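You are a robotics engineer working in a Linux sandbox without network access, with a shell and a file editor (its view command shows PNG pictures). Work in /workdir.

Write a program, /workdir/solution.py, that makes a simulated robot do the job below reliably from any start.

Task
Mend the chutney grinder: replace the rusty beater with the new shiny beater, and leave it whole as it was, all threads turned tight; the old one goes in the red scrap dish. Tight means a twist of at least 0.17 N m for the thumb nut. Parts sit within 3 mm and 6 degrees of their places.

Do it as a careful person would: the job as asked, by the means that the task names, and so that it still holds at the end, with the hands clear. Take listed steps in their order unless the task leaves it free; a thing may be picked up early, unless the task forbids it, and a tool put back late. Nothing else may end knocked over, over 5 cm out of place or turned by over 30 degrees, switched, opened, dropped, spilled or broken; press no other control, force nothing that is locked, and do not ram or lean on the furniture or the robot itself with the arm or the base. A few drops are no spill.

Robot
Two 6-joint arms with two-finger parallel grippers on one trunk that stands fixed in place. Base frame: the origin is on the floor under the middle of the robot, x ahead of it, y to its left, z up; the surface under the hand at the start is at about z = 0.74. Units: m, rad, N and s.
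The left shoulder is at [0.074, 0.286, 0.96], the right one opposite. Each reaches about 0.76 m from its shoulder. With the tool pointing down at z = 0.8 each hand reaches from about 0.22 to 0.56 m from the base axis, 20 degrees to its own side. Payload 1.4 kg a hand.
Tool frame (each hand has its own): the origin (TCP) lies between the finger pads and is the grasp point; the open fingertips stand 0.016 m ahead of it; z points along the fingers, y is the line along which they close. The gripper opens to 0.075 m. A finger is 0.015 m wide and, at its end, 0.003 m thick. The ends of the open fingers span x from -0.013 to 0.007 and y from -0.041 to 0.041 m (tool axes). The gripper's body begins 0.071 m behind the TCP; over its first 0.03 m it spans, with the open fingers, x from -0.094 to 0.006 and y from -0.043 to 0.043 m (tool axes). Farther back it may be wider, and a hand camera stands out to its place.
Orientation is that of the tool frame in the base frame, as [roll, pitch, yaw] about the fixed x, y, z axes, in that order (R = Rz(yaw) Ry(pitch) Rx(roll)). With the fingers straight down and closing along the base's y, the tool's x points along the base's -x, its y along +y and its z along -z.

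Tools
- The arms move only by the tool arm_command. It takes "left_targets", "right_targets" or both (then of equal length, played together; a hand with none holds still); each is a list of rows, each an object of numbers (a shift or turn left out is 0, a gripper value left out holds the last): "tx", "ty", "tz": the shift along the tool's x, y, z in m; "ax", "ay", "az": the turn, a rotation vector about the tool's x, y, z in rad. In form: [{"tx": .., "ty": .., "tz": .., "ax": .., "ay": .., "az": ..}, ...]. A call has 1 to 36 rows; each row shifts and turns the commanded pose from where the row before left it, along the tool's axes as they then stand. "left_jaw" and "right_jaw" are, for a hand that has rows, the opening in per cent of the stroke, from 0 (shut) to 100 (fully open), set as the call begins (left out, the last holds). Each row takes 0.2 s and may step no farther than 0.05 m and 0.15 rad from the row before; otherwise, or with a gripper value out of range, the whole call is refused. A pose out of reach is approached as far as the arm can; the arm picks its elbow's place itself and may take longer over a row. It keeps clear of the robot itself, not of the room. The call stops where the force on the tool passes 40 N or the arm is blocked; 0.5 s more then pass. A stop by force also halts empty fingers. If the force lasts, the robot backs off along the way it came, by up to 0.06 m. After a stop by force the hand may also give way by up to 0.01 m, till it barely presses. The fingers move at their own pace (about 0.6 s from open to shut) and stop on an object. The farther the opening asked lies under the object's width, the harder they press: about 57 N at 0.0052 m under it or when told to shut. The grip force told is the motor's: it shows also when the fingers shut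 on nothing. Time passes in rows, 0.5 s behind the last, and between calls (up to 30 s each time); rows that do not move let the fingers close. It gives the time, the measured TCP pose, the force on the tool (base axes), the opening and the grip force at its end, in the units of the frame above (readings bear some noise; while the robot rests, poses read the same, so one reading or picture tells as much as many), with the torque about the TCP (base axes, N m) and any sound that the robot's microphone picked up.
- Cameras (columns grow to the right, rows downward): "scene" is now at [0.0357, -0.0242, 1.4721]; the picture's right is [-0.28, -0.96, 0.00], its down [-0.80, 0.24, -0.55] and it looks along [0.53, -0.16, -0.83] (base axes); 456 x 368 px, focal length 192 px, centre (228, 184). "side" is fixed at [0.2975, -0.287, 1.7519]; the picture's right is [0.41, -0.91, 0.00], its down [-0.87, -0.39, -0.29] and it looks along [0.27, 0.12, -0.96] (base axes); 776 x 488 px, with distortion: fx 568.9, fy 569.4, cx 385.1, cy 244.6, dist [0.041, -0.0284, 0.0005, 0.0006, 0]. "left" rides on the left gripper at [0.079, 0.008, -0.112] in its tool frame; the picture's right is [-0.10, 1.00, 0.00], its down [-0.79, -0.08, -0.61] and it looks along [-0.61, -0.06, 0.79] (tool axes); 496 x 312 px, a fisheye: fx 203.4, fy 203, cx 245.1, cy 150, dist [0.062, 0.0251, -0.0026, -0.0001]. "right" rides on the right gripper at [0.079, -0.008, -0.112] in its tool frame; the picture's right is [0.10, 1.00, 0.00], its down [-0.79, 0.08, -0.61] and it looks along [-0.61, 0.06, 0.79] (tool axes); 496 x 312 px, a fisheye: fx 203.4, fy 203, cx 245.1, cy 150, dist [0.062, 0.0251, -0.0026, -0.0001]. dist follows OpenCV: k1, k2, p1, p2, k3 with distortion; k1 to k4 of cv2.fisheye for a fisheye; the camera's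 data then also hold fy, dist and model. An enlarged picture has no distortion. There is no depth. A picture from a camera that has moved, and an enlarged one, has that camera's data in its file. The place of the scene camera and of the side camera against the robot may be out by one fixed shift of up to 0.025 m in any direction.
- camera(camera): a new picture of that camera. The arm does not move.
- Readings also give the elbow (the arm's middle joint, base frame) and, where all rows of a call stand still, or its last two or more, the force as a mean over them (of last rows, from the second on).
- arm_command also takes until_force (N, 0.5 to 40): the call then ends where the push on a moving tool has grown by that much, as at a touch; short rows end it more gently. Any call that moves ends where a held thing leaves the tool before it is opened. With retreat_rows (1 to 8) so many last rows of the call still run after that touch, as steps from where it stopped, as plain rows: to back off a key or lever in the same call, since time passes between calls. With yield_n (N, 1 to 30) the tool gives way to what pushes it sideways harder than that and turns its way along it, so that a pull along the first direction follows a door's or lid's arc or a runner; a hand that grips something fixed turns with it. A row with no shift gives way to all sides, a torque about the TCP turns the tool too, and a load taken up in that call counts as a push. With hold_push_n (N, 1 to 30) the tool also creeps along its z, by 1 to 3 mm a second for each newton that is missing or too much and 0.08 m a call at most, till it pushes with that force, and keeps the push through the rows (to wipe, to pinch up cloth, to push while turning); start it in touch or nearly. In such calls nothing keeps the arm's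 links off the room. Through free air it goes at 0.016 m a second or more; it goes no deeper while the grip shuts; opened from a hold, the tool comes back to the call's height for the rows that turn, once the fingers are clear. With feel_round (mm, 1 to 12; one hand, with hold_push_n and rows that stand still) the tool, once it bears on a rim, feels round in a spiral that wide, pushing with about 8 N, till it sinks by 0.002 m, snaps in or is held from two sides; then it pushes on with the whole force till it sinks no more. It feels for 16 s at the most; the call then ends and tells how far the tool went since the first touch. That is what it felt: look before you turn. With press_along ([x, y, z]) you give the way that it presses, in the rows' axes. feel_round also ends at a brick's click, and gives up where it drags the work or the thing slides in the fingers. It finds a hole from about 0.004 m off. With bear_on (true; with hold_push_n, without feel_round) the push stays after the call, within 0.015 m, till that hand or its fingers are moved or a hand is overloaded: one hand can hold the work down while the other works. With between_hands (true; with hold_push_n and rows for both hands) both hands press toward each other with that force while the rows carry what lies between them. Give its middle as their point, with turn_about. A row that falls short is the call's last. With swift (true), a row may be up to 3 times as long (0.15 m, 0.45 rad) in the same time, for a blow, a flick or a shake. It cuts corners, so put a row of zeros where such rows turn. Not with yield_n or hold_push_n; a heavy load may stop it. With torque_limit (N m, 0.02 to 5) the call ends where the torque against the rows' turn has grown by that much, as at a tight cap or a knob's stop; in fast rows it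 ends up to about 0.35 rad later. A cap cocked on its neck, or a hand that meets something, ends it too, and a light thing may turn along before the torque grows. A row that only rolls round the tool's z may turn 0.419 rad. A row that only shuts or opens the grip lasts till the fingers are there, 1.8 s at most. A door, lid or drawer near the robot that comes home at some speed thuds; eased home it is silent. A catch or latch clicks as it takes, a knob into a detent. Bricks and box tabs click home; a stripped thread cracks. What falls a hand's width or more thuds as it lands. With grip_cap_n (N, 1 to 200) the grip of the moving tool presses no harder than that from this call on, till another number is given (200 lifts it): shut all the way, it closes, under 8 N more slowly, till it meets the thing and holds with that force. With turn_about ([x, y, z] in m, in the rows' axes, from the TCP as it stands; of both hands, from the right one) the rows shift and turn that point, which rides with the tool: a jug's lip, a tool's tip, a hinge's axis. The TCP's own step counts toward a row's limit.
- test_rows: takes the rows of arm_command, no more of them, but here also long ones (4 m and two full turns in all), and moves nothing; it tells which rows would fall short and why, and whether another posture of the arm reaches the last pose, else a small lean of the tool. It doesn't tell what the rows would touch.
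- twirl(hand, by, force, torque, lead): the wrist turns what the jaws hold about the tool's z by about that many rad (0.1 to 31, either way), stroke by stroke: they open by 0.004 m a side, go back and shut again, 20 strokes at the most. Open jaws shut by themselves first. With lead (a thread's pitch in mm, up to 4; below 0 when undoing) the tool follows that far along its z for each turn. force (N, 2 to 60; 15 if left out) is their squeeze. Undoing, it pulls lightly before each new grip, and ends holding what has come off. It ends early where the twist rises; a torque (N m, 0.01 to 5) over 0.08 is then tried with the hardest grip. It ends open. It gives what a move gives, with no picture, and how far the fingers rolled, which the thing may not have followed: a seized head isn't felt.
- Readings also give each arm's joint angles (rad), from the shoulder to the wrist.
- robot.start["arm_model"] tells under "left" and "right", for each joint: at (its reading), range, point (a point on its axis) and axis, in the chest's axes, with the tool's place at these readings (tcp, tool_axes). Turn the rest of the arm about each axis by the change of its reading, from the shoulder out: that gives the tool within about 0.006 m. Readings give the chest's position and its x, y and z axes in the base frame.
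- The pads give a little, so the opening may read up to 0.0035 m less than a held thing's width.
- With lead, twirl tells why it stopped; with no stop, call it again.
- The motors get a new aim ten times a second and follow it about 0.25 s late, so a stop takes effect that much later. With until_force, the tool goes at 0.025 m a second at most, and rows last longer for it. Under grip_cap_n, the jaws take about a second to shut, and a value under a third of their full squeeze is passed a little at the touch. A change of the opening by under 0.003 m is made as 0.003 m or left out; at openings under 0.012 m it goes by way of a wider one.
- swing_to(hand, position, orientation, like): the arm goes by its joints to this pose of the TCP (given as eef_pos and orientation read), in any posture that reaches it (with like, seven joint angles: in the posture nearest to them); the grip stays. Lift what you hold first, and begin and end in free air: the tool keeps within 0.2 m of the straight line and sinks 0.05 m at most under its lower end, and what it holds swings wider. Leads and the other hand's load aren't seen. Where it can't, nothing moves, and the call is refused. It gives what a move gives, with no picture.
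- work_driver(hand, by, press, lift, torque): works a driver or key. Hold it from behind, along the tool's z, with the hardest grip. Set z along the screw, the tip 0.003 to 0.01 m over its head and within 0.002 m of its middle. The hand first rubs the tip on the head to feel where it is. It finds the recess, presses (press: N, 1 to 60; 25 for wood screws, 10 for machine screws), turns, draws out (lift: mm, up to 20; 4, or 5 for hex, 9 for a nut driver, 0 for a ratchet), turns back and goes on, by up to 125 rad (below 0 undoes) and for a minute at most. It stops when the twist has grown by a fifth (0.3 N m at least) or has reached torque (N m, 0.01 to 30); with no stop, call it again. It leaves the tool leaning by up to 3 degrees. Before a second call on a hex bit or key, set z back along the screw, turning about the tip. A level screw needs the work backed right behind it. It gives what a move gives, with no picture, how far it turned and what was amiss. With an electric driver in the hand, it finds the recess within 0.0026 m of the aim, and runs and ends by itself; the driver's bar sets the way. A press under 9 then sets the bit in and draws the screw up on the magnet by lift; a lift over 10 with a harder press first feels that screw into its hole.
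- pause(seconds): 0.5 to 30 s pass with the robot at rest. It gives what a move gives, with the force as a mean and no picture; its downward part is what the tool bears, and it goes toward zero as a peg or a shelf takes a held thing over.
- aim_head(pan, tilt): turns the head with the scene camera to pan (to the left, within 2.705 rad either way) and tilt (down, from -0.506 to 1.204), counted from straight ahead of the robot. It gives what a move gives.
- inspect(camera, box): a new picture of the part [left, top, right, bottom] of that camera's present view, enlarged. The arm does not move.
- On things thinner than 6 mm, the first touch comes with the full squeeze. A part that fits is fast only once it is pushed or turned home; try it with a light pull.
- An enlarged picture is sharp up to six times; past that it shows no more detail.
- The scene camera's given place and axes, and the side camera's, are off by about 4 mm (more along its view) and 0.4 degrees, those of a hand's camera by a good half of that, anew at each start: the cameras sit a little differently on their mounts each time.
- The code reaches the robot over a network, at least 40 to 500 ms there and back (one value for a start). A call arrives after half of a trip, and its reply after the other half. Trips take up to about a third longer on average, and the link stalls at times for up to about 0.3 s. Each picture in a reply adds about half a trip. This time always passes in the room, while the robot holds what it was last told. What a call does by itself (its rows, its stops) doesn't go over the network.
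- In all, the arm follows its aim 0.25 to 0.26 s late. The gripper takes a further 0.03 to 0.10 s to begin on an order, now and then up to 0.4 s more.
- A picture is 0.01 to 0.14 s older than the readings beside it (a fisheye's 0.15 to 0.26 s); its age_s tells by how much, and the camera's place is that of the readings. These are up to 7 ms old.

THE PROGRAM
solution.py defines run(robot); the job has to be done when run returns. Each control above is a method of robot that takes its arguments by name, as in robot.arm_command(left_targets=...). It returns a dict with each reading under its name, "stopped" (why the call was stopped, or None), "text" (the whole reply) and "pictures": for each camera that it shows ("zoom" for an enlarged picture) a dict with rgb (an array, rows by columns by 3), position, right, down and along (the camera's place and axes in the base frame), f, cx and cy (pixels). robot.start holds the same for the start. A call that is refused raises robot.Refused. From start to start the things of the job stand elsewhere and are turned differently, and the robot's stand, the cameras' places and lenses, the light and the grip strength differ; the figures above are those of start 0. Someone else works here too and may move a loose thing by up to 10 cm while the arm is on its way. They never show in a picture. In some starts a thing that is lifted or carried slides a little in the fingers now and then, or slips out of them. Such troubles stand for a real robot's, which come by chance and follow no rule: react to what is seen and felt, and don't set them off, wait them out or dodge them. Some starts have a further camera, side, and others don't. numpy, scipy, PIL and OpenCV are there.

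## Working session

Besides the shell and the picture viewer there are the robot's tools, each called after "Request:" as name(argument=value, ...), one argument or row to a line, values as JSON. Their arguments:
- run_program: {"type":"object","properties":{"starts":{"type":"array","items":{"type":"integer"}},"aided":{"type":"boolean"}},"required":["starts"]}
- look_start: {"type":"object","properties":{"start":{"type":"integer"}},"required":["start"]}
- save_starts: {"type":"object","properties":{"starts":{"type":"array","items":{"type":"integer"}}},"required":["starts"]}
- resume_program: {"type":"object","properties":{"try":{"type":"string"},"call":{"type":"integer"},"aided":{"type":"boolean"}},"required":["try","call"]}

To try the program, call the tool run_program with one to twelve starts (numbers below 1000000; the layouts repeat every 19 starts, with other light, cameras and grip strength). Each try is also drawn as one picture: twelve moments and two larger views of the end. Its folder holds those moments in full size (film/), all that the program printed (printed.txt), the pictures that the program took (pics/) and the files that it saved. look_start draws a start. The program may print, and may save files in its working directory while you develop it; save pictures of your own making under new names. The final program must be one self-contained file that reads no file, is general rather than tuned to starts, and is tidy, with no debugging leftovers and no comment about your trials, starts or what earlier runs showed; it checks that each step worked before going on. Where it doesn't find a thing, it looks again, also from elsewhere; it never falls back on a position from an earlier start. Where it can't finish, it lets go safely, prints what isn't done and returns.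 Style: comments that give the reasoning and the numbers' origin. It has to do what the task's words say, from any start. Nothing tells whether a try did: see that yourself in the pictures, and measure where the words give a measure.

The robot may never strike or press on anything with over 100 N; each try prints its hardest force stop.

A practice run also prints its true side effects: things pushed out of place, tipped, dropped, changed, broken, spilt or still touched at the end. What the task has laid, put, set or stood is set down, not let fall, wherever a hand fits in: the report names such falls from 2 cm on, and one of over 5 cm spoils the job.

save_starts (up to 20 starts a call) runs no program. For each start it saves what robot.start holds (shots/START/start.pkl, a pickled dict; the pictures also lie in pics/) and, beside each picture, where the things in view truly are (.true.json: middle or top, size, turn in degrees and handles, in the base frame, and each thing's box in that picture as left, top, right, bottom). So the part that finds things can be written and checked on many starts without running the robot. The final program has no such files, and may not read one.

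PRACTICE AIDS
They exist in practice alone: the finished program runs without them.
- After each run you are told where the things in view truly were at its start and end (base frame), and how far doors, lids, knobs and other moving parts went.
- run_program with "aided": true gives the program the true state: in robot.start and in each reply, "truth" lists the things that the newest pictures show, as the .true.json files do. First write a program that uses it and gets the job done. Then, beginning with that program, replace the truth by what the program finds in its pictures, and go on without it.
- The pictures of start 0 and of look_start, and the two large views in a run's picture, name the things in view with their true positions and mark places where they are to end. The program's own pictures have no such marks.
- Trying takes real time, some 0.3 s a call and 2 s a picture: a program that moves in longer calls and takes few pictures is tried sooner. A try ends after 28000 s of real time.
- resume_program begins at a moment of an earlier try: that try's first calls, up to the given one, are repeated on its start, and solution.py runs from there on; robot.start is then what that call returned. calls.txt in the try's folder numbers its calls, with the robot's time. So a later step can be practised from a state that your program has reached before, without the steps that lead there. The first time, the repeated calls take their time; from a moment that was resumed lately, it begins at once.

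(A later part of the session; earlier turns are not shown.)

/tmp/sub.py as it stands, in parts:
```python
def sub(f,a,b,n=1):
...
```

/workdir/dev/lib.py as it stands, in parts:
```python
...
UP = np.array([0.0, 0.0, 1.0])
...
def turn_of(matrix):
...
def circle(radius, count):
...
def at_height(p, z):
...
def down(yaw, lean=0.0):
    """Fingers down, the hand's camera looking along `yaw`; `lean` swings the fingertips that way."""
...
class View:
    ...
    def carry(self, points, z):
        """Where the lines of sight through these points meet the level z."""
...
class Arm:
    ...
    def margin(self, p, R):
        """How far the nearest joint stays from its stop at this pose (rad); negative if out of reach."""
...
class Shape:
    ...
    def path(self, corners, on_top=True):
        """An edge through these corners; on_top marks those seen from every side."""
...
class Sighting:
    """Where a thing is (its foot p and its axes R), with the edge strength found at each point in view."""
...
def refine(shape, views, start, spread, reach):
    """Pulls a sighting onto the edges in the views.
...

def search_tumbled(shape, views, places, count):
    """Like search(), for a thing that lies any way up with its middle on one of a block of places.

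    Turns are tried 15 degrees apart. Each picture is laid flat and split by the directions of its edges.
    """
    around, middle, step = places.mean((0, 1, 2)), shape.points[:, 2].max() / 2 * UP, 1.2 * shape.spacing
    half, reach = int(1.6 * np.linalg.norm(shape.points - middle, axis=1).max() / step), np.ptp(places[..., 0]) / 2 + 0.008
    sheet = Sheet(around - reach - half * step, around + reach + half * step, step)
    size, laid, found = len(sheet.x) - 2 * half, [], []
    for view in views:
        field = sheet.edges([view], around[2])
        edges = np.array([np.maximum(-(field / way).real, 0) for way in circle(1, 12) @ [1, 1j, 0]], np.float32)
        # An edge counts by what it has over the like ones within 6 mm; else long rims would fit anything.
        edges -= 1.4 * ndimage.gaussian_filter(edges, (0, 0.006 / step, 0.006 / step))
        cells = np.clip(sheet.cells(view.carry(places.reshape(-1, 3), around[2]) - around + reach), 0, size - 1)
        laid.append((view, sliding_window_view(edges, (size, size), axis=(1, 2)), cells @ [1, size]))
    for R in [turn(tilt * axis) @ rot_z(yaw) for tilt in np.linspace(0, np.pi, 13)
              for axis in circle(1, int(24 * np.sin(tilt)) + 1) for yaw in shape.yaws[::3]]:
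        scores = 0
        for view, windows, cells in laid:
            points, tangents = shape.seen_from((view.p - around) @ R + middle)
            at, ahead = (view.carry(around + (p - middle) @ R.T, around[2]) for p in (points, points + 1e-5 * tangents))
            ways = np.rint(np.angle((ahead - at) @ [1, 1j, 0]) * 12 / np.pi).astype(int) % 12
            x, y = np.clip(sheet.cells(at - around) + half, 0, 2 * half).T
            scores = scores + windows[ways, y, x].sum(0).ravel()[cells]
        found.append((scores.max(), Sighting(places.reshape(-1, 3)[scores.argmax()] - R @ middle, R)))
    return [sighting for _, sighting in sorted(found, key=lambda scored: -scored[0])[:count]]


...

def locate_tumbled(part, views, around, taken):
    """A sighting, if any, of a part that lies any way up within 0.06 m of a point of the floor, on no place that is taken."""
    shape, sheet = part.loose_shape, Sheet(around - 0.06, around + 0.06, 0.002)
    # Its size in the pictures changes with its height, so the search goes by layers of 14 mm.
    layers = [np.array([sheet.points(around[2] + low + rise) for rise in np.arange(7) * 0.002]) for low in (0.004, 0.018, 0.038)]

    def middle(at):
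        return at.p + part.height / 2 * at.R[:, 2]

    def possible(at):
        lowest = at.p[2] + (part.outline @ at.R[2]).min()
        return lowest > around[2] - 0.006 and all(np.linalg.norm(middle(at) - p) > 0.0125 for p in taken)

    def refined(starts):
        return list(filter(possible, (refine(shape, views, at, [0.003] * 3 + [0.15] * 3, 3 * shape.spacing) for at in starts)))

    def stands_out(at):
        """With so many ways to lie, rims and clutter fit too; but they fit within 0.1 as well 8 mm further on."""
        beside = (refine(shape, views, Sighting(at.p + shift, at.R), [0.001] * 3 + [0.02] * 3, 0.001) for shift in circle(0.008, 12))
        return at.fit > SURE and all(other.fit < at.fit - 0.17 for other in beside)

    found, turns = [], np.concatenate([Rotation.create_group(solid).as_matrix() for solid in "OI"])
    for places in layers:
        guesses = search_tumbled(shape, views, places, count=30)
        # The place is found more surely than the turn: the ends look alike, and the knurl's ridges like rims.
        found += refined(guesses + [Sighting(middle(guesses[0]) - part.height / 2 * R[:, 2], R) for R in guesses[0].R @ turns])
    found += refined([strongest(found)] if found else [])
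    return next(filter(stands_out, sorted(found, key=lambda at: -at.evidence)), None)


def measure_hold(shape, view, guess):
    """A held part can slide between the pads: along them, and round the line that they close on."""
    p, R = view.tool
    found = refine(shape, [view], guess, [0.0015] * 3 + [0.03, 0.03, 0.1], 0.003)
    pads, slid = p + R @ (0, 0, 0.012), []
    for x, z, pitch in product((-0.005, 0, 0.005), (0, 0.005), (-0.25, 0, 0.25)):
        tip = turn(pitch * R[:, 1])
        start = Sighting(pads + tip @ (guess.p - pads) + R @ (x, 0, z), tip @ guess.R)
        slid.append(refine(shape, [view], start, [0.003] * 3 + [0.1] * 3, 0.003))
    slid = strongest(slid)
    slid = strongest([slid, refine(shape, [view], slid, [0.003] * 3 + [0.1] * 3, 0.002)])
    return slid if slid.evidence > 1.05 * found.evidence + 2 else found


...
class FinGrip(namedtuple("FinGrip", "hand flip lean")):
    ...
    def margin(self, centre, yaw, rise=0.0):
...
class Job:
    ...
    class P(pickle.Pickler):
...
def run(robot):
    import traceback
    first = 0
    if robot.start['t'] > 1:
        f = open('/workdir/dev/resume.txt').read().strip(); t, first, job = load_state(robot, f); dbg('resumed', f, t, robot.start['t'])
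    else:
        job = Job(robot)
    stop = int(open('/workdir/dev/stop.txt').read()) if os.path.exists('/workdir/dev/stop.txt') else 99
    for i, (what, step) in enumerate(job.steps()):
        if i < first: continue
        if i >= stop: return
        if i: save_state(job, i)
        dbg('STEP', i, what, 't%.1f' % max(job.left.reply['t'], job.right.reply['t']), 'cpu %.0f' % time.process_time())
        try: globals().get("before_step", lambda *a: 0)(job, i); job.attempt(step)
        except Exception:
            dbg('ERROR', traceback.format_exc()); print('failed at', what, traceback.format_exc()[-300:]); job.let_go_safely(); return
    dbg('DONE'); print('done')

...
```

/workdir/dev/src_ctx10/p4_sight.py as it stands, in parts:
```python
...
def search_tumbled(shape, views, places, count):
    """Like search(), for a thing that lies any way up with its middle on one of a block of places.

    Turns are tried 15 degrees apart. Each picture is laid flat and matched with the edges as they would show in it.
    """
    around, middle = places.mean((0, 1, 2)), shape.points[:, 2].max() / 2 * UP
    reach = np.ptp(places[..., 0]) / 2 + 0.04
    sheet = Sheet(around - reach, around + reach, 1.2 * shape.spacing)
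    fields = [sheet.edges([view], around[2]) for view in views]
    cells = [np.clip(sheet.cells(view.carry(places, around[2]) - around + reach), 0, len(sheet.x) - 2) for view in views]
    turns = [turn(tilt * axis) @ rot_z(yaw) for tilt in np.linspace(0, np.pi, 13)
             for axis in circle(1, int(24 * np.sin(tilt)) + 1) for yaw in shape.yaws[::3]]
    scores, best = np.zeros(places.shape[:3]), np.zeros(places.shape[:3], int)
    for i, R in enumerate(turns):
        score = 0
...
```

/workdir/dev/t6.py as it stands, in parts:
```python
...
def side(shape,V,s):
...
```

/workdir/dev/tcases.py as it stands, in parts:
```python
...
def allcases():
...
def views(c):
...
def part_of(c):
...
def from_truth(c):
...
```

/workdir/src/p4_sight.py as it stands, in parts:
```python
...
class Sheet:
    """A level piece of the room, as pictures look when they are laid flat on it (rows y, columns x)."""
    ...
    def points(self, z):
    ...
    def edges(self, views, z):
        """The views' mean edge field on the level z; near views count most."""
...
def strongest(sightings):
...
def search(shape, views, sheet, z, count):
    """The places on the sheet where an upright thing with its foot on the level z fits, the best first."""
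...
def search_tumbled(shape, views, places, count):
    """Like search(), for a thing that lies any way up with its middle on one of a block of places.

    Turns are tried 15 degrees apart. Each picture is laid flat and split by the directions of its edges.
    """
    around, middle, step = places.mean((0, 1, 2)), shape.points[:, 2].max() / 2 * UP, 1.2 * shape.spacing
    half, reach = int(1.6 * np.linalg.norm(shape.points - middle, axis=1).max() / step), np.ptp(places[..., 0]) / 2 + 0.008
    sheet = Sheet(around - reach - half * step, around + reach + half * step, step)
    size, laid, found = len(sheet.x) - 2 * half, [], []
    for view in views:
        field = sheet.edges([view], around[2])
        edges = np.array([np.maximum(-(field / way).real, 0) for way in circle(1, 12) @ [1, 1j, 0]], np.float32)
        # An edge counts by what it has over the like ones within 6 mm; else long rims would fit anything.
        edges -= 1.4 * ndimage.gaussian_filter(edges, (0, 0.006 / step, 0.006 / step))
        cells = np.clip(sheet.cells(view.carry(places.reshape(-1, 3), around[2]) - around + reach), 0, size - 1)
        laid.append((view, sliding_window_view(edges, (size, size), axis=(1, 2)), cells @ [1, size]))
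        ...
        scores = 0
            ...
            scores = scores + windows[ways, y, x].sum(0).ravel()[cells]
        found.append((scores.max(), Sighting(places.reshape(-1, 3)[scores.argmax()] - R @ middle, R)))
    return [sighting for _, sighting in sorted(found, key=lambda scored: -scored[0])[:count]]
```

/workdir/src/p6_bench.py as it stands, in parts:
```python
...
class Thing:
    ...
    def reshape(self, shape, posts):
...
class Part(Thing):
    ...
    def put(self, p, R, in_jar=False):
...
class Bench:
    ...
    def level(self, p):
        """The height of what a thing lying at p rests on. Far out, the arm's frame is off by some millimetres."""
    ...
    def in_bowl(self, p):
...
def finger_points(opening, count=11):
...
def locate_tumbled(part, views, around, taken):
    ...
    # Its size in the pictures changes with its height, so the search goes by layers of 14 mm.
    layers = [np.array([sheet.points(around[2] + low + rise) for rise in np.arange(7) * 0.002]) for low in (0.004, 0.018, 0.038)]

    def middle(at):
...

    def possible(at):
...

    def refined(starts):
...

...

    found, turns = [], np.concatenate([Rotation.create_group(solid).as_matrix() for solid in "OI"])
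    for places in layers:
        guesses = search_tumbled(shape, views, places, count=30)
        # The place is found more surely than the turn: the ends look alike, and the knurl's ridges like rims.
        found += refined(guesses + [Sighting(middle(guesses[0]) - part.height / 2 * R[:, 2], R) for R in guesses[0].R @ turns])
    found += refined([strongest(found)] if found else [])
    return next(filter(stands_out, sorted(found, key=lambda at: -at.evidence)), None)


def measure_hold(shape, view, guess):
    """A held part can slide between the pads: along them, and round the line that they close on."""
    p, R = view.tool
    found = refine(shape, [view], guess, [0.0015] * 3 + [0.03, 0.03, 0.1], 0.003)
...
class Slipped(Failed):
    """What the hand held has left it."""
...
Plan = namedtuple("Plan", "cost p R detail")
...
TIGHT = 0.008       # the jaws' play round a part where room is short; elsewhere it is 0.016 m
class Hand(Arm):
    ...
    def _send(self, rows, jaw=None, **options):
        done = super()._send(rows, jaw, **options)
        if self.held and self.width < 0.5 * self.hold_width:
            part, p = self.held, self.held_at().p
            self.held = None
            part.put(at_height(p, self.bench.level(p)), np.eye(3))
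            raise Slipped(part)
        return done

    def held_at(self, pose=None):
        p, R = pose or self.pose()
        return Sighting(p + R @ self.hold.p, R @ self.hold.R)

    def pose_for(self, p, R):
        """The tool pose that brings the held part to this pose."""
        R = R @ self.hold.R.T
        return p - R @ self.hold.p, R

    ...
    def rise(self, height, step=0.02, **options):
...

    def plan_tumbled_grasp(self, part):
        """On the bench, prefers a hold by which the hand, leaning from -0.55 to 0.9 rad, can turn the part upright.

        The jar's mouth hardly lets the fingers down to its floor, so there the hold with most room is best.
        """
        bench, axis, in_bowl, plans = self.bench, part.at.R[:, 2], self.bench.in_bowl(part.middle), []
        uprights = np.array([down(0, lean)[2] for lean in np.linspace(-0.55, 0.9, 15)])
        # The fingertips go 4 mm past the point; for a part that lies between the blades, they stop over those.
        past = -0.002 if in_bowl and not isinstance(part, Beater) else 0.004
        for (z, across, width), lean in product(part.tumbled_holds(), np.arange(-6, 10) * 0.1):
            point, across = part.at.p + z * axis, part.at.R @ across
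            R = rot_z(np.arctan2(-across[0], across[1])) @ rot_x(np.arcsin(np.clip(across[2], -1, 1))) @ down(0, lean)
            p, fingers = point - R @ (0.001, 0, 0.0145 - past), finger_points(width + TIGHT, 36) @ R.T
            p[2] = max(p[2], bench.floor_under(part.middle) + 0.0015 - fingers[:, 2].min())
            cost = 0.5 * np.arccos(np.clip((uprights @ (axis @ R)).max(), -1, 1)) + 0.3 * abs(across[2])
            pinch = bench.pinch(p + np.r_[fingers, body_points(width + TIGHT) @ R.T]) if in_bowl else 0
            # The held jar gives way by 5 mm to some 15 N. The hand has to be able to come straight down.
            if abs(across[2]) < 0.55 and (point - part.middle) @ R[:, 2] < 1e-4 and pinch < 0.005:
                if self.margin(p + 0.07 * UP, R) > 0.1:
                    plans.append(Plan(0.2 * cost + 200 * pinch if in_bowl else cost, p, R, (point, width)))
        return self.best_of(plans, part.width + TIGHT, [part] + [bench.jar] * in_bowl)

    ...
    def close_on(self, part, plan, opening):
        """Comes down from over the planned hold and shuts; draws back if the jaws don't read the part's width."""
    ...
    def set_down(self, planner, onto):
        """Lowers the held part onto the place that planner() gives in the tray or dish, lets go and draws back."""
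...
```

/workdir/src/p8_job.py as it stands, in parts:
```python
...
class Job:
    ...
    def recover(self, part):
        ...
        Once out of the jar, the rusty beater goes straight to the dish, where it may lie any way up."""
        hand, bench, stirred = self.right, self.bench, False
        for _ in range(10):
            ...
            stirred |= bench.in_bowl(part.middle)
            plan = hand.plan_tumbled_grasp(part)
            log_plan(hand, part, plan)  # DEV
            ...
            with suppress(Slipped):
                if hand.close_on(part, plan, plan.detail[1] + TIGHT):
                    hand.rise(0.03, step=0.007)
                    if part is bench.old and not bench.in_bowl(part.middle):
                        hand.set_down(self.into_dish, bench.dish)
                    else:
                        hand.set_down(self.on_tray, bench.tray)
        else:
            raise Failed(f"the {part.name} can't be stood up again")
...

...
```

View /tmp/m.png

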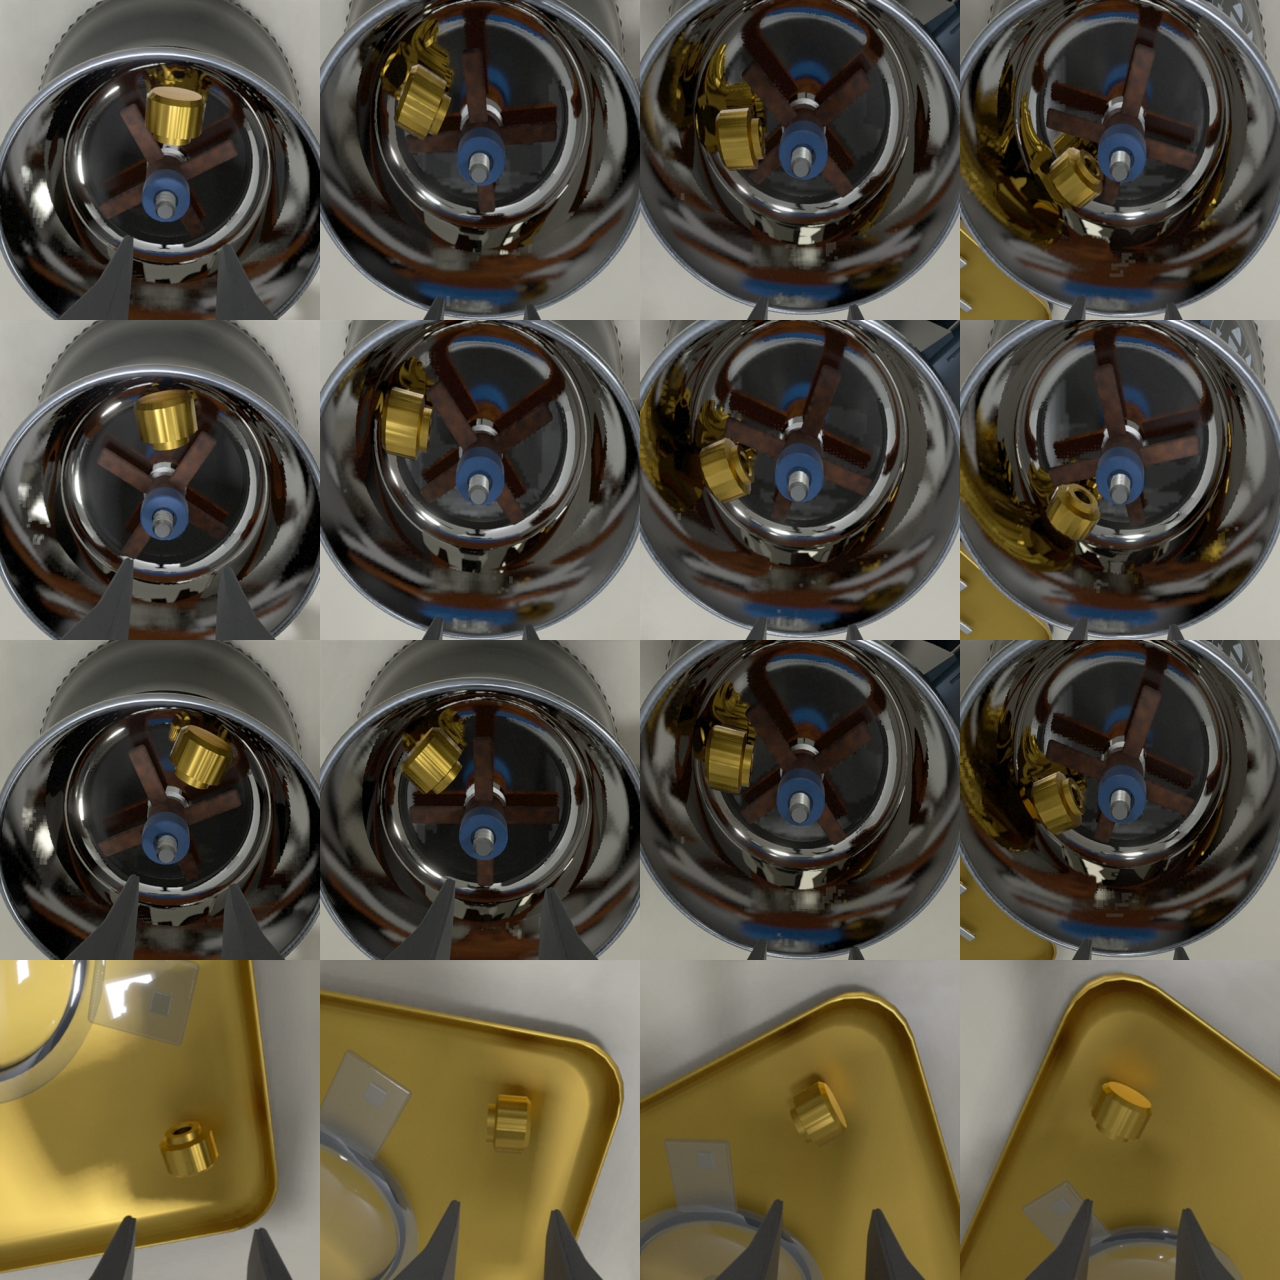

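```bash
cd /workdir && grep -h "out of reach" runs/056_start4/out.txt | cut -c150-600 | sort | uniq -c | head; grep -l "out of reach" runs/0[45]*/out.txt; cat dev/tcases.py; cat > /tmp/t13.py <<'E'
import sys; sys.path.insert(0,'/workdir/dev')
from tcases import *
import lib
src=open('/workdir/src/p6_bench.py').read()
i=src.index('def locate_tumbled'); j=src.index('def measure_hold')
code=src[i:j].replace("return next(filter(stands_out, sorted(found, key=lambda at: -at.evidence)), None)","return sorted(found, key=lambda at: -at.evidence), stands_out, middle, shape")
exec(code, lib.__dict__)
for id in sys.argv[1:]:
    c=[c for c in allcases() if c['id']==id][0]; V=views(c); part=part_of(c)
    F,so,mid,shape=lib.locate_tumbled(part,V,c['around'],[])
    print(id,c['true'].get('centre'),c['true'].get('tilt'))
    for at in F[:6]:
        b=max(lib.refine(shape, V, lib.Sighting(at.p + shift, at.R), [0.001] * 3 + [0.02] * 3, 0.001).fit for shift in lib.circle(0.008, 12))
        print('  ',mid(at).round(4),'tilt %.0f fit %.2f ev %.0f beside %.2f'%(np.degrees(at.tilt),at.fit,at.evidence,b), at.R[:,2].round(2))
E
python3 /tmp/t13.py 56.2:72 56.7:45 56.5:45
```

```text
      1  of reach, approached as far as the arm can: row 1 (row 1: the arm would meet the robot's body; short by 0.006 m and 0.0 rad)"]
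      1 of reach, approached as far as the arm can: row 1 (row 1: the arm would meet the robot's body; short by 0.006 m and 0.0 rad)"]
      1 out of reach, approached as far as the arm can: row 1 (row 1: the arm would meet the robot's body; short by 0.005 m and 0.0 rad)"]
      1 reach, approached as far as the arm can: row 1 (row 1: the arm would meet the robot's body; short by 0.005 m and 0.0 rad)"]
      1 ut of reach, approached as far as the arm can: row 1 (row 1: the arm would meet the robot's body; short by 0.005 m and 0.0 rad)"]
      3 ut of reach, approached as far as the arm can: row 1 (row 1: the arm would meet the robot's body; short by 0.006 m and 0.0 rad)"]
      2 ut of reach, approached as far as the arm can: row 3 (row 3: the arm would meet the robot's body; short by 0.006 m and 0.0 rad)"]
runs/053_start11/out.txt
runs/053_start7/out.txt
runs/053_start9/out.txt
runs/055_start11/out.txt
runs/055_start9/out.txt
runs/056_start4/out.txt
runs/056_start8/out.txt
import os
os.environ['OMP_NUM_THREADS']=os.environ['OPENBLAS_NUM_THREADS']='1'
import sys; sys.path.insert(0,'/workdir/dev')
import glob,pickle
from lib import *
import lib, drops
cv2.setNumThreads(1)
def allcases():
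    out=[]
    for i,c in enumerate(drops.cases()):
        around=c['stud']-FLANGE_HEIGHT*UP if c['inside'] else at_height(c['targets'][-1],0.744)
        out.append(dict(id='d%d'%i,run=c['run'],name=c['name'],nums=c['nums'],around=around,mouth=at_height(around,0.851) if c['inside'] else None,true=c['true']))
    for f in sorted(glob.glob('/workdir/runs/05[3-9]_start*/views/*.t')):
        D=pickle.load(open(f,'rb')); run=f.split('/')[-3]; D.update(id='%s:%d'%(run.replace('_start','.')[1:],D['nums'][0]),run=run); out.append(D)
    for c in out:
        t=c['true'].get('centre')
        c['there']=t is not None and np.abs(t-c['around'])[:2].max()<0.058 and (c['mouth'] is not None)==(t[2]>0.78)
    return out
def views(c):
    V=[lib.load_view('/workdir/runs/%s/views/%03d.pkl'%(c['run'],n)) for n in c['nums']]
    for v in V: v.mouth=c['mouth']
    return V
def part_of(c):
    B=Bench(); return {'thumb nut':B.nut,'collar':B.collar,'rusty beater':B.old,'shiny beater':B.new}[c['name']]
def from_truth(c):
    V=views(c); part=part_of(c); shape=part.loose_shape; T=np.array(c['true']['centre']); tilt=np.radians(c['true']['tilt'])
    S=[]
    for a in circle(1,int(16*np.sin(tilt))+1):
        for yaw in shape.yaws[::4]:
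            R=turn(tilt*a)@rot_z(yaw)
            S.append(refine(shape,V,Sighting(T-R[:,2]*part.height/2,R),[0.004]*3+[0.15]*3,0.005))
    s=strongest(S); s=refine(shape,V,s,[0.003]*3+[0.1]*3,0.002)
    return s
def one(c):
    s=from_truth(c); part=part_of(c)
    return c['id'],s.p,s.R,'%s %s %s tilt %.0f/%d d=%s fit %.2f ev %.0f'%(c['id'],c['name'],'IN' if c['mouth'] is not None else 'out',np.degrees(s.tilt),c['true']['tilt'],((s.p+s.R[:,2]*part.height/2-c['true']['centre'])*1000).round(0),s.fit,s.evidence)
if __name__=='__main__':
    from multiprocessing import Pool
    C=[c for c in allcases() if c['there'] and ('beater' not in c['name'] or c['id'] in('d13','d37')) and 30<c['true']['tilt']<150]
    out={}
    with Pool(2) as P:
        for r in P.imap(one,C): print(r[3],flush=True); out[r[0]]=r[1:3]
    pickle.dump(out,open('/tmp/tt.pkl','wb'))
    A=allcases(); print(len(A),sum(c['there'] for c in A))
56.2:72 [0.411, -0.263, 0.756] 90
   [ 0.3668 -0.3189  0.7756] tilt 82 fit 0.35 ev 34 beside 0.40 [0.99 0.01 0.14]
   [ 0.384  -0.3224  0.7865] tilt 93 fit 0.34 ev 32 beside 0.35 [ 1.    0.01 -0.05]
   [ 0.4055 -0.3189  0.7589] tilt 113 fit 0.33 ev 27 beside 0.27 [-0.83  0.39 -0.39]
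   [ 0.4044 -0.3208  0.7633] tilt 72 fit 0.33 ev 27 beside 0.27 [ 0.86 -0.41  0.31]
   [ 0.4044 -0.3207  0.7634] tilt 72 fit 0.33 ev 27 beside 0.29 [ 0.86 -0.41  0.31]
   [ 0.4044 -0.3207  0.7634] tilt 72 fit 0.33 ev 27 beside 0.29 [ 0.86 -0.41  0.31]
56.7:45 [0.415, -0.124, 0.798] 90
   [ 0.4138 -0.0868  0.8111] tilt 5 fit 0.47 ev 138 beside 0.24 [0.08 0.05 1.  ]
   [ 0.414  -0.0867  0.8108] tilt 5 fit 0.46 ev 137 beside 0.24 [0.08 0.04 1.  ]
   [ 0.414  -0.0867  0.8108] tilt 5 fit 0.46 ev 137 beside 0.24 [0.08 0.04 1.  ]
   [ 0.414  -0.0867  0.8108] tilt 5 fit 0.46 ev 137 beside 0.24 [0.08 0.04 1.  ]
   [ 0.414  -0.0867  0.8108] tilt 5 fit 0.46 ev 137 beside 0.24 [0.08 0.04 1.  ]
   [ 0.414  -0.0867  0.8108] tilt 5 fit 0.46 ev 137 beside 0.24 [0.08 0.04 1.  ]
56.5:45 [0.418, -0.11, 0.798] 90
   [ 0.4169 -0.1193  0.8008] tilt 89 fit 0.67 ev 359 beside 0.35 [ 0.11 -0.99  0.02]
   [ 0.4169 -0.1193  0.8008] tilt 89 fit 0.67 ev 357 beside 0.35 [ 0.11 -0.99  0.02]
   [ 0.4169 -0.1193  0.8009] tilt 89 fit 0.67 ev 357 beside 0.35 [ 0.11 -0.99  0.02]
   [ 0.4169 -0.1193  0.8009] tilt 89 fit 0.67 ev 355 beside 0.35 [ 0.11 -0.99  0.02]
   [ 0.4169 -0.1193  0.8009] tilt 89 fit 0.67 ev 354 beside 0.35 [ 0.11 -0.99  0.02]
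   [ 0.4169 -0.1192  0.8009] tilt 89 fit 0.66 ev 337 beside 0.35 [ 0.11 -0.99  0.01]
```

```bash
cd /workdir && cp -r src dev/src_ctx11 && cat dev/sub.py && cat > /tmp/ed1.py <<'E'
import sys; sys.path.insert(0,'/workdir/dev')
from sub import sub
sub('p6_bench.py','''        done = super()._send(rows, jaw, **options)
        if self.held and self.width < 0.5 * self.hold_width:
            part, p = self.held, self.held_at().p
            self.held = None
            part.put(at_height(p, self.bench.level(p)), np.eye(3))
            raise Slipped(part)
        return done
''','''        done = super()._send(rows, jaw, **options)
        self.notice_slip()
        return done

    def reset(self):
        super().reset()
        self.notice_slip()

    def notice_slip(self):
        """Checked after every move, so that the search begins under the place where the part was lost."""
        if self.held and self.width < 0.5 * self.hold_width:
            part, p = self.held, self.held_at().p
            self.held = None
            part.put(at_height(p, self.bench.level(p)), np.eye(3))
            raise Slipped(part)
''')
sub('p4_sight.py','''    """Like search(), for a thing that lies any way up with its middle on one of a block of places.

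    Turns are tried 15 degrees apart. Each picture is laid flat and split by the directions of its edges.
    """
    around, middle, step = places.mean((0, 1, 2)), shape.points[:, 2].max() / 2 * UP, 1.2 * shape.spacing
    half, reach = int(1.6 * np.linalg.norm(shape.points - middle, axis=1).max() / step), np.ptp(places[..., 0]) / 2 + 0.008
    sheet = Sheet(around - reach - half * step, around + reach + half * step, step)
    size, laid, found = len(sheet.x) - 2 * half, [], []
''','''    """Like search(), for a thing that lies any way up with its middle on one of a block of places.

    Turns are tried 15 degrees apart. Each picture is laid flat and split by the directions of its edges.
    The sightings lie 0.02 m apart at least, or they would all gather on the boldest clutter.
    """
    around, middle, step = places.mean(0), shape.points[:, 2].max() / 2 * UP, 1.2 * shape.spacing
    half, reach = int(1.6 * np.linalg.norm(shape.points - middle, axis=1).max() / step), np.ptp(places[:, 0]) / 2 + 0.008
    sheet = Sheet(around - reach - half * step, around + reach + half * step, step)
    size, laid, found = len(sheet.x) - 2 * half, [], []
    best, turns = np.full(len(places), -np.inf), np.zeros((len(places), 3, 3))
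''')
sub('p4_sight.py','view.carry(places.reshape(-1, 3), around[2])','view.carry(places, around[2])')
sub('p4_sight.py','''        found.append((scores.max(), Sighting(places.reshape(-1, 3)[scores.argmax()] - R @ middle, R)))
    return [sighting for _, sighting in sorted(found, key=lambda scored: -scored[0])[:count]]
''','''        turns[scores > best], best = R, np.maximum(best, scores)
    for _ in range(count):
        p, R = places[best.argmax()], turns[best.argmax()]
        found.append(Sighting(p - R @ middle, R))
        best[np.hypot(*(places - p)[:, :2].T) < 0.02] = -np.inf
    return found
''')
sub('p6_bench.py','''    layers = [np.array([sheet.points(around[2] + low + rise) for rise in np.arange(7) * 0.002]) for low in (0.004, 0.018, 0.038)]
''','''    layers = [np.reshape([sheet.points(around[2] + low + rise) for rise in np.arange(7) * 0.002], (-1, 3))
              for low in (0.004, 0.018, 0.038)]
''')
sub('p6_bench.py','''    found, turns = [], np.concatenate([Rotation.create_group(solid).as_matrix() for solid in "OI"])
    for places in layers:
        guesses = search_tumbled(shape, views, places, count=30)
        # The place is found more surely than the turn: the ends look alike, and the knurl's ridges like rims.
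        found += refined(guesses + [Sighting(middle(guesses[0]) - part.height / 2 * R[:, 2], R) for R in guesses[0].R @ turns])
    found += refined([strongest(found)] if found else [])
    return next(filter(stands_out, sorted(found, key=lambda at: -at.evidence)), None)
''','''    # The place is found more surely than the turn: the ends look alike, and the knurl's ridges like rims.
    turns = np.concatenate([Rotation.create_group(solid).as_matrix() for solid in "OI"])
    for guesses in zip(*(search_tumbled(shape, views, places, count=4) for places in layers)):
        found = refined(Sighting(middle(at) - part.height / 2 * R[:, 2], R) for at in guesses for R in at.R @ turns)
        found += refined([strongest(found)] if found else [])
        for at in filter(stands_out, sorted(found, key=lambda at: -at.evidence)):
            return at
    return None
''')
sub('p6_bench.py','''    def plan_tumbled_grasp(self, part):
        """On the bench, prefers a hold by which the hand, leaning from -0.55 to 0.9 rad, can turn the part upright.

        The jar's mouth hardly lets the fingers down to its floor, so there the hold with most room is best.
        """
''','''    def plan_tumbled_grasp(self, part, missed):
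        """On the bench, prefers a hold by which the hand, leaning from -0.55 to 0.9 rad, can turn the part upright.

        The jar's mouth hardly lets the fingers down to its floor, so there the hold with most room is best.
        A hold within 0.3 rad of one that has missed comes dearer.
        """
''')
sub('p6_bench.py','''        # The fingertips go 4 mm past the point; for a part that lies between the blades, they stop over those.
        past = -0.002 if in_bowl and not isinstance(part, Beater) else 0.004
''','')
sub('p6_bench.py','''            p, fingers = point - R @ (0.001, 0, 0.0145 - past), finger_points(width + TIGHT, 36) @ R.T
''','''            # The fingertips go 4 mm past the point; short of it, they would ride up over a round side.
            p, fingers = point - R @ (0.001, 0, 0.0105), finger_points(width + TIGHT, 36) @ R.T
''')
sub('p6_bench.py','''            # The held jar gives way by 5 mm to some 15 N. The hand has to be able to come straight down.
            if abs(across[2]) < 0.55 and (point - part.middle) @ R[:, 2] < 1e-4 and pinch < 0.005:
                if self.margin(p + 0.07 * UP, R) > 0.1:
                    plans.append(Plan(0.2 * cost + 200 * pinch if in_bowl else cost, p, R, (point, width)))
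''','''            # The held jar gives way by 7 mm to some 20 N. The hand has to be able to come straight down.
            if abs(across[2]) < 0.55 and (point - part.middle) @ R[:, 2] < 1e-4 and pinch < 0.007:
                if self.margin(p + 0.07 * UP, R) > 0.1:
                    cost = 0.2 * cost + 200 * pinch if in_bowl else cost
                    cost += 0.4 * sum(np.linalg.norm(turn_of(R.T @ before)) < 0.3 for before in missed)
                    plans.append(Plan(cost, p, R, (point, width)))
''')
sub('p8_job.py','hand, bench, stirred = self.right, self.bench, False','hand, bench, stirred, missed = self.right, self.bench, False, []')
sub('p8_job.py','plan = hand.plan_tumbled_grasp(part)','plan = hand.plan_tumbled_grasp(part, missed)')
sub('p8_job.py','''                if hand.close_on(part, plan, plan.detail[1] + TIGHT):
                    hand.rise(0.03, step=0.007)
                    if part is bench.old and not bench.in_bowl(part.middle):
                        hand.set_down(self.into_dish, bench.dish)
                    else:
                        hand.set_down(self.on_tray, bench.tray)
''','''                if not hand.close_on(part, plan, plan.detail[1] + TIGHT):
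                    missed.append(plan.R)
                    continue
                hand.rise(0.03, step=0.007)
                if part is bench.old and not bench.in_bowl(part.middle):
                    hand.set_down(self.into_dish, bench.dish)
                else:
                    hand.set_down(self.on_tray, bench.tray)
''')
E
python3 /tmp/ed1.py && sed -i 's/hand.plan_tumbled_grasp(part)/hand.plan_tumbled_grasp(part,[])/' dev/t12.py && dev/b.sh && python3 - <<'E'
import sys; sys.path.insert(0,'/workdir/dev')
from tcases import *
A=allcases(); print(len(A), sum(c['there'] for c in A))
print(' '.join(c['id']+('*' if c['there'] else '') for c in A))
E
```

```text
def sub(f,a,b,n=1):
    f='/workdir/src/'+f if not f.startswith('/') else f
    s=open(f).read(); assert s.count(a)>=1,(f,a); open(f,'w').write(s.replace(a,b) if n==0 else s.replace(a,b,n))
345 198
d0* d1* d2* d3* d4* d5* d6* d7* d8* d9* d10* d11* d12* d13* d14* d15* d16* d17* d18* d19* d20* d21* d22* d23* d24* d25* d26* d27* d28* d29* d30* d31* d32* d33* d34* d35* d36* d37* 53.0:40 53.0:44* 53.0:48 53.0:52* 53.0:56 53.0:60 53.0:64 53.0:68 53.0:72 53.0:76 53.0:80 53.0:84 53.0:88 53.0:92 53.0:96 53.0:100 53.0:104 53.0:108 53.0:112 53.1:40* 53.1:46* 53.1:50 53.1:54* 53.1:58 53.1:62 53.1:66 53.1:70 53.1:74 53.1:78 53.1:82 53.1:86 53.1:90 53.1:94 53.1:98 53.1:102 53.1:106 53.1:110 53.1:114 53.1:118 53.10:27 53.10:31 53.10:35 53.10:39 53.10:43* 53.10:49* 53.10:70 53.10:74 53.10:78 53.10:82 53.10:86 53.10:90 53.10:94 53.10:98 53.10:102 53.10:106 53.10:110 53.10:114 53.10:118 53.10:122* 53.11:57* 53.11:63* 53.11:75* 53.11:79 53.11:83* 53.11:87 53.11:91 53.2:45 53.2:49* 53.2:71* 53.2:75 53.2:79* 53.2:83 53.2:87 53.2:91 53.2:95 53.2:99 53.2:103 53.2:107 53.2:111 53.2:115* 53.2:119 53.2:123* 53.2:127 53.2:131 53.2:135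 53.2:139 53.2:143 53.2:147 53.3:45 53.3:49 53.4:48 53.4:52 53.4:56 53.4:60 53.4:64* 53.4:70* 53.4:89* 53.5:46 53.5:52* 53.5:61* 53.5:65* 53.5:69 53.5:73* 53.5:77* 53.5:81 53.5:85* 53.5:89 53.8:46 53.8:50 53.8:54 53.8:58 53.8:62 53.8:66 53.8:70 53.8:74 53.8:78 53.8:82* 53.8:88* 53.9:58* 53.9:62 53.9:66* 53.9:70 53.9:74 55.0:40* 55.0:44* 55.0:48* 55.0:52* 55.0:56* 55.0:60* 55.0:64* 55.0:68* 55.0:72 55.0:76* 55.0:80* 55.0:84 55.0:88* 55.0:92 55.1:40* 55.1:44* 55.1:48* 55.1:52* 55.1:56* 55.1:60* 55.1:64* 55.1:68* 55.1:72* 55.1:76* 55.10:27* 55.10:33* 55.10:54* 55.11:57* 55.11:69* 55.11:73* 55.11:77* 55.11:81* 55.11:85* 55.11:89 55.11:93* 55.11:97 55.11:101 55.11:105 55.11:109 55.11:113 55.11:116 55.2:45* 55.2:67* 55.2:71 55.2:75* 55.2:79 55.2:83 55.2:87 55.2:91 55.2:95 55.2:99 55.2:103 55.2:107 55.2:111 55.2:115 55.3:47* 55.3:51* 55.3:55* 55.3:59* 55.3:63* 55.3:67* 55.3:71* 55.3:75* 55.3:79* 55.3:83* 55.4:48* 55.4:54* 55.4:71* 55.4:75* 55.4:79* 55.4:83 55.4:87* 55.4:91* 55.4:95* 55.4:99* 55.4:103* 55.4:107* 55.4:111* 55.4:115* 55.5:40* 55.5:44* 55.5:48* 55.5:52* 55.5:56* 55.5:60* 55.5:64* 55.5:68* 55.5:72* 55.5:76* 55.6:40* 55.6:65* 55.7:57* 55.8:43* 55.8:63* 55.9:58* 55.9:62 55.9:66* 55.9:70 55.9:74 55.9:78 55.9:82 55.9:85 55.9:89 55.9:93 55.9:97 55.9:101 55.9:105 55.9:109 56.0:40* 56.0:47* 56.1:40 56.1:44* 56.1:50* 56.1:56* 56.10:40* 56.10:45* 56.10:50 56.10:54 56.10:58 56.10:62 56.10:66 56.10:70 56.10:74* 56.11:45* 56.11:50* 56.11:57* 56.2:60* 56.2:65* 56.2:72* 56.2:76 56.2:80* 56.2:84 56.2:88 56.2:92 56.2:96 56.3:47* 56.3:52* 56.3:57* 56.3:62* 56.3:69* 56.4:60* 56.4:67* 56.4:74* 56.4:79* 56.4:86* 56.4:91* 56.4:96* 56.4:101* 56.4:106* 56.5:40* 56.5:45* 56.5:50* 56.5:55* 56.5:60* 56.5:65* 56.5:70* 56.5:75* 56.5:80* 56.6:47* 56.6:52* 56.6:59* 56.7:40* 56.7:45* 56.7:49 56.7:53*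 56.7:58* 56.7:63* 56.7:68* 56.7:73* 56.7:78* 56.8:60* 56.8:67* 56.8:79 56.8:83 56.8:87 56.8:91 56.8:95 56.8:99 56.8:103 56.9:59* 56.9:64* 56.9:71* 56.9:78* 56.9:85*
```

```bash
cd /workdir && time timeout 560 python3 dev/t7.py 56.2:72 56.2:80 56.7:45 56.10:74 56.5:45 56.4:74 56.4:86 56.9:78 56.1:50 56.3:47 56.3:57 56.9:59 56.9:64 56.4:60 55.7:57 55.8:43 55.10:27 55.10:33 55.10:54 55.4:48 55.4:54 53.11:57 53.10:43 53.10:49 d13 d37 56.1:40 56.2:76 56.2:88 56.10:50 56.10:66 56.8:79 56.8:83 56.8:95 53.4:48 53.8:46 53.10:27 55.9:62 55.2:71 55.11:89
```

```text
ok1  53.11:57 collar there=1 d=[-2. -1.  0.] tilt 25/26 fit 0.71 cpu 7
ok1  55.10:54 collar there=1 d=[-4.  4.  0.] tilt 1/0 fit 0.82 cpu 8
ok1  55.7:57 collar there=1 d=[-3.  5. -0.] tilt 1/0 fit 0.90 cpu 8
ok1  55.8:43 collar there=1 d=[-2.  3.  0.] tilt 1/0 fit 0.87 cpu 7
ok1  56.1:50 thumb nut there=1 d=[-4.  2.  1.] tilt 90/90 fit 0.75 cpu 13
ok1  56.10:74 thumb nut there=1 d=[-5.  3.  2.] tilt 89/90 fit 0.63 cpu 11
ok1  56.2:72 thumb nut there=1 d=[-2.  1.  3.] tilt 90/90 fit 0.61 cpu 29
ok1  56.2:80 thumb nut there=1 d=[-2.  1.  3.] tilt 90/90 fit 0.60 cpu 30
ok1  56.3:47 collar there=1 d=[-2.  1.  2.] tilt 179/0 fit 0.77 cpu 8
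ok1  56.3:57 collar there=1 d=[-2.  0.  1.] tilt 177/0 fit 0.80 cpu 8
ok1  56.4:60 thumb nut there=1 d=[-0. -2.  1.] tilt 176/176 fit 0.79 cpu 12
ok1  56.4:74 thumb nut there=1 d=[-2. -1.  2.] tilt 90/90 fit 0.63 cpu 12
ok1  56.4:86 thumb nut there=1 d=[-1. -2.  0.] tilt 42/41 fit 0.82 cpu 12
ok1  56.5:45 thumb nut there=1 d=[-1. -9.  3.] tilt 89/90 fit 0.67 cpu 12
MISS 56.7:45 thumb nut there=1 none cpu 35
ok1  56.9:59 thumb nut there=1 d=[-3.  8.  3.] tilt 89/90 fit 0.59 cpu 12
ok1  56.9:64 thumb nut there=1 d=[-2.  8.  1.] tilt 179/180 fit 0.82 cpu 12
ok1  56.9:78 thumb nut there=1 d=[-2.  7.  3.] tilt 90/90 fit 0.64 cpu 28
ok0  55.11:89 thumb nut there=0 none cpu 40
ok0  55.2:71 thumb nut there=0 none cpu 40
ok0  55.9:62 thumb nut there=0 none cpu 41
ok0  56.1:40 thumb nut there=0 none cpu 34
ok0  56.10:50 thumb nut there=0 none cpu 36
ok0  56.10:66 thumb nut there=0 none cpu 33
ok0  56.2:76 thumb nut there=0 none cpu 38
ok0  56.2:88 thumb nut there=0 none cpu 34
ok0  56.8:79 thumb nut there=0 none cpu 31
ok0  56.8:83 thumb nut there=0 none cpu 35
ok0  56.8:95 thumb nut there=0 none cpu 33
MISS d13 rusty beater there=1 none cpu 68
MISS d37 rusty beater there=1 none cpu 65
ok1  53.10:43 shiny beater there=1 d=[-4.  3.  0.] tilt 14/14 fit 0.74 cpu 42
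ok1  53.10:49 shiny beater there=1 d=[-3.  3. -2.] tilt 0/0 fit 0.72 cpu 44
ok1  55.10:27 shiny beater there=1 d=[-4.  4.  1.] tilt 18/18 fit 0.74 cpu 44
ok1  55.10:33 shiny beater there=1 d=[-3.  2. -3.] tilt 0/0 fit 0.72 cpu 43
ok1  55.4:48 rusty beater there=1 d=[-1. -1.  1.] tilt 19/18 fit 0.71 cpu 43
ok1  55.4:54 rusty beater there=1 d=[-2. -1.  2.] tilt 0/0 fit 0.81 cpu 44
real	9m20.013s
user	0m0.382s
sys	0m0.074s
```

```bash
cd /workdir && cat > /tmp/t14.py <<'E'
import sys; sys.path.insert(0,'/workdir/dev')
from tcases import *
import lib, time
old4=open('/workdir/dev/src_ctx11/p4_sight.py').read(); old6=open('/workdir/dev/src_ctx11/p6_bench.py').read()
exec(old4[old4.index('def search_tumbled'):],lib.__dict__); exec(old6[old6.index('def locate_tumbled'):old6.index('def measure_hold')],lib.__dict__)
def one(c):
    V=views(c); part=part_of(c); s=lib.locate_tumbled(part,V,c['around'],[])
    t=from_truth(c)
    return c['id'],len(V),c['true']['centre'],c['true']['tilt'],c['around'],None if s is None else (s.p+s.R[:,2]*part.height/2,np.degrees(s.tilt),s.fit), 'truth-fit',t.fit,np.degrees(t.tilt)
from multiprocessing import Pool
C=[c for c in allcases() if c['id'] in sys.argv[1:]]
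with Pool(2) as P:
    for r in P.imap(one,C): print(r,flush=True)
E
timeout 400 python3 /tmp/t14.py d13 d37
```

```text
('d13', 4, [0.411, -0.126, 0.815], 107, array([ 0.4147, -0.0854,  0.7862]), None, 'truth-fit', np.float64(0.5221175672966228), np.float64(107.1848156631465))
('d37', 4, [0.419, -0.106, 0.815], 62, array([ 0.4083, -0.0899,  0.7869]), None, 'truth-fit', np.float64(0.5117994898187626), np.float64(61.63155037674765))
```

```bash
cd /workdir && timeout 500 python3 dev/t12.py 56.5:40 56.5:45 56.5:65 56.7:40 56.7:73 56.3:47 56.6:47 56.8:60 56.9:64 56.10:40 56.0:40 56.2:60 56.4:60 56.11:50
```

```text
56.0:40 thumb nut tilt 28 PLAN cost 1.02 yaw 1.27 lean -0.00 side -0.00 w 0.0258 room -0.4 margin 0.56 [ 0.4008 -0.1149  0.8088] pinch 4.7 | down tilt 16 lean -0.30 cost 0.62 cpu 0
56.10:40 thumb nut tilt 90 PLAN cost 0.78 yaw 1.87 lean -0.00 side 0.00 w 0.0272 room 0.1 margin 0.65 [ 0.4208 -0.1138  0.8118] pinch 3.1 | down tilt 67 lean -0.45 cost 2.41 cpu 1
56.11:50 collar tilt 177 PLAN cost 1.39 yaw 1.89 lean 0.10 side 0.02 w 0.019 room -2.4 margin 0.66 [ 0.4196 -0.1169  0.8038] pinch 5.5 | down tilt 137 lean 0.90 cost 4.91 cpu 1
56.2:60 thumb nut tilt 90 PLAN cost 0.20 yaw 0.37 lean 0.10 side -0.00 w 0.0273 room 1.1 margin 0.60 [ 0.4392 -0.0921  0.8127] pinch 0.4 | down tilt 74 lean -0.30 cost 2.59 cpu 1
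56.3:47 collar tilt 180 PLAN cost 1.32 yaw 1.67 lean -0.00 side 0.00 w 0.019 room -1.8 margin 0.66 [ 0.4114 -0.1185  0.8038] pinch 5.2 | down tilt 129 lean 0.90 cost 4.54 cpu 1
56.4:60 thumb nut tilt 176 PLAN cost -0.91 yaw 0.87 lean 0.10 side -0.00 w 0.0229 room 5.2 margin 0.71 [ 0.3988 -0.1037  0.82  ] pinch -5.8 | down tilt 130 lean 0.90 cost 4.66 cpu 1
56.5:40 thumb nut tilt 90 PLAN cost 1.15 yaw 1.57 lean -0.00 side 0.00 w 0.0276 room -0.2 margin 0.51 [ 0.4117 -0.1235  0.8125] pinch 5.0 | down tilt 68 lean -0.45 cost 2.43 cpu 1
56.5:45 thumb nut tilt 89 PLAN cost 0.70 yaw 1.72 lean -0.00 side 0.00 w 0.0233 room 0.6 margin 0.51 [ 0.4167 -0.1183  0.8113] pinch 2.7 | down tilt 63 lean -0.45 cost 2.27 cpu 1
56.5:65 thumb nut tilt 89 PLAN cost 0.82 yaw 1.72 lean -0.00 side -0.00 w 0.0256 room -0.4 margin 0.51 [ 0.4199 -0.1234  0.8116] pinch 3.3 | down tilt 64 lean -0.45 cost 2.30 cpu 1
56.6:47 collar tilt 1 PLAN cost 1.16 yaw 1.44 lean 0.10 side -0.01 w 0.0189 room -1.8 margin 0.70 [ 0.4117 -0.1177  0.8032] pinch 5.6 | down tilt 3 lean 0.15 cost 0.17 cpu 0
56.7:40 thumb nut tilt 90 PLAN cost 0.43 yaw 1.17 lean -0.00 side -0.08 w 0.0227 room -0.4 margin 0.71 [ 0.408  -0.1179  0.8114] pinch 1.4 | down tilt 64 lean -0.45 cost 2.29 cpu 1
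56.7:73 thumb nut tilt 89 PLAN cost 0.85 yaw 1.12 lean -0.00 side 0.00 w 0.0245 room -0.6 margin 0.64 [ 0.3983 -0.114   0.8112] pinch 3.5 | down tilt 64 lean -0.45 cost 2.28 cpu 1
56.8:60 collar tilt 1 PLAN cost 1.12 yaw -0.22 lean 0.10 side -0.00 w 0.019 room -1.4 margin 0.78 [ 0.3832 -0.0845  0.803 ] pinch 5.5 | down tilt 3 lean 0.15 cost 0.12 cpu 1
56.9:64 thumb nut tilt 179 PLAN cost 0.84 yaw 1.12 lean 0.10 side 0.00 w 0.0228 room -2.0 margin 0.79 [ 0.4026 -0.1115  0.8067] pinch 2.9 | down tilt 135 lean 0.90 cost 4.77 cpu 1
```

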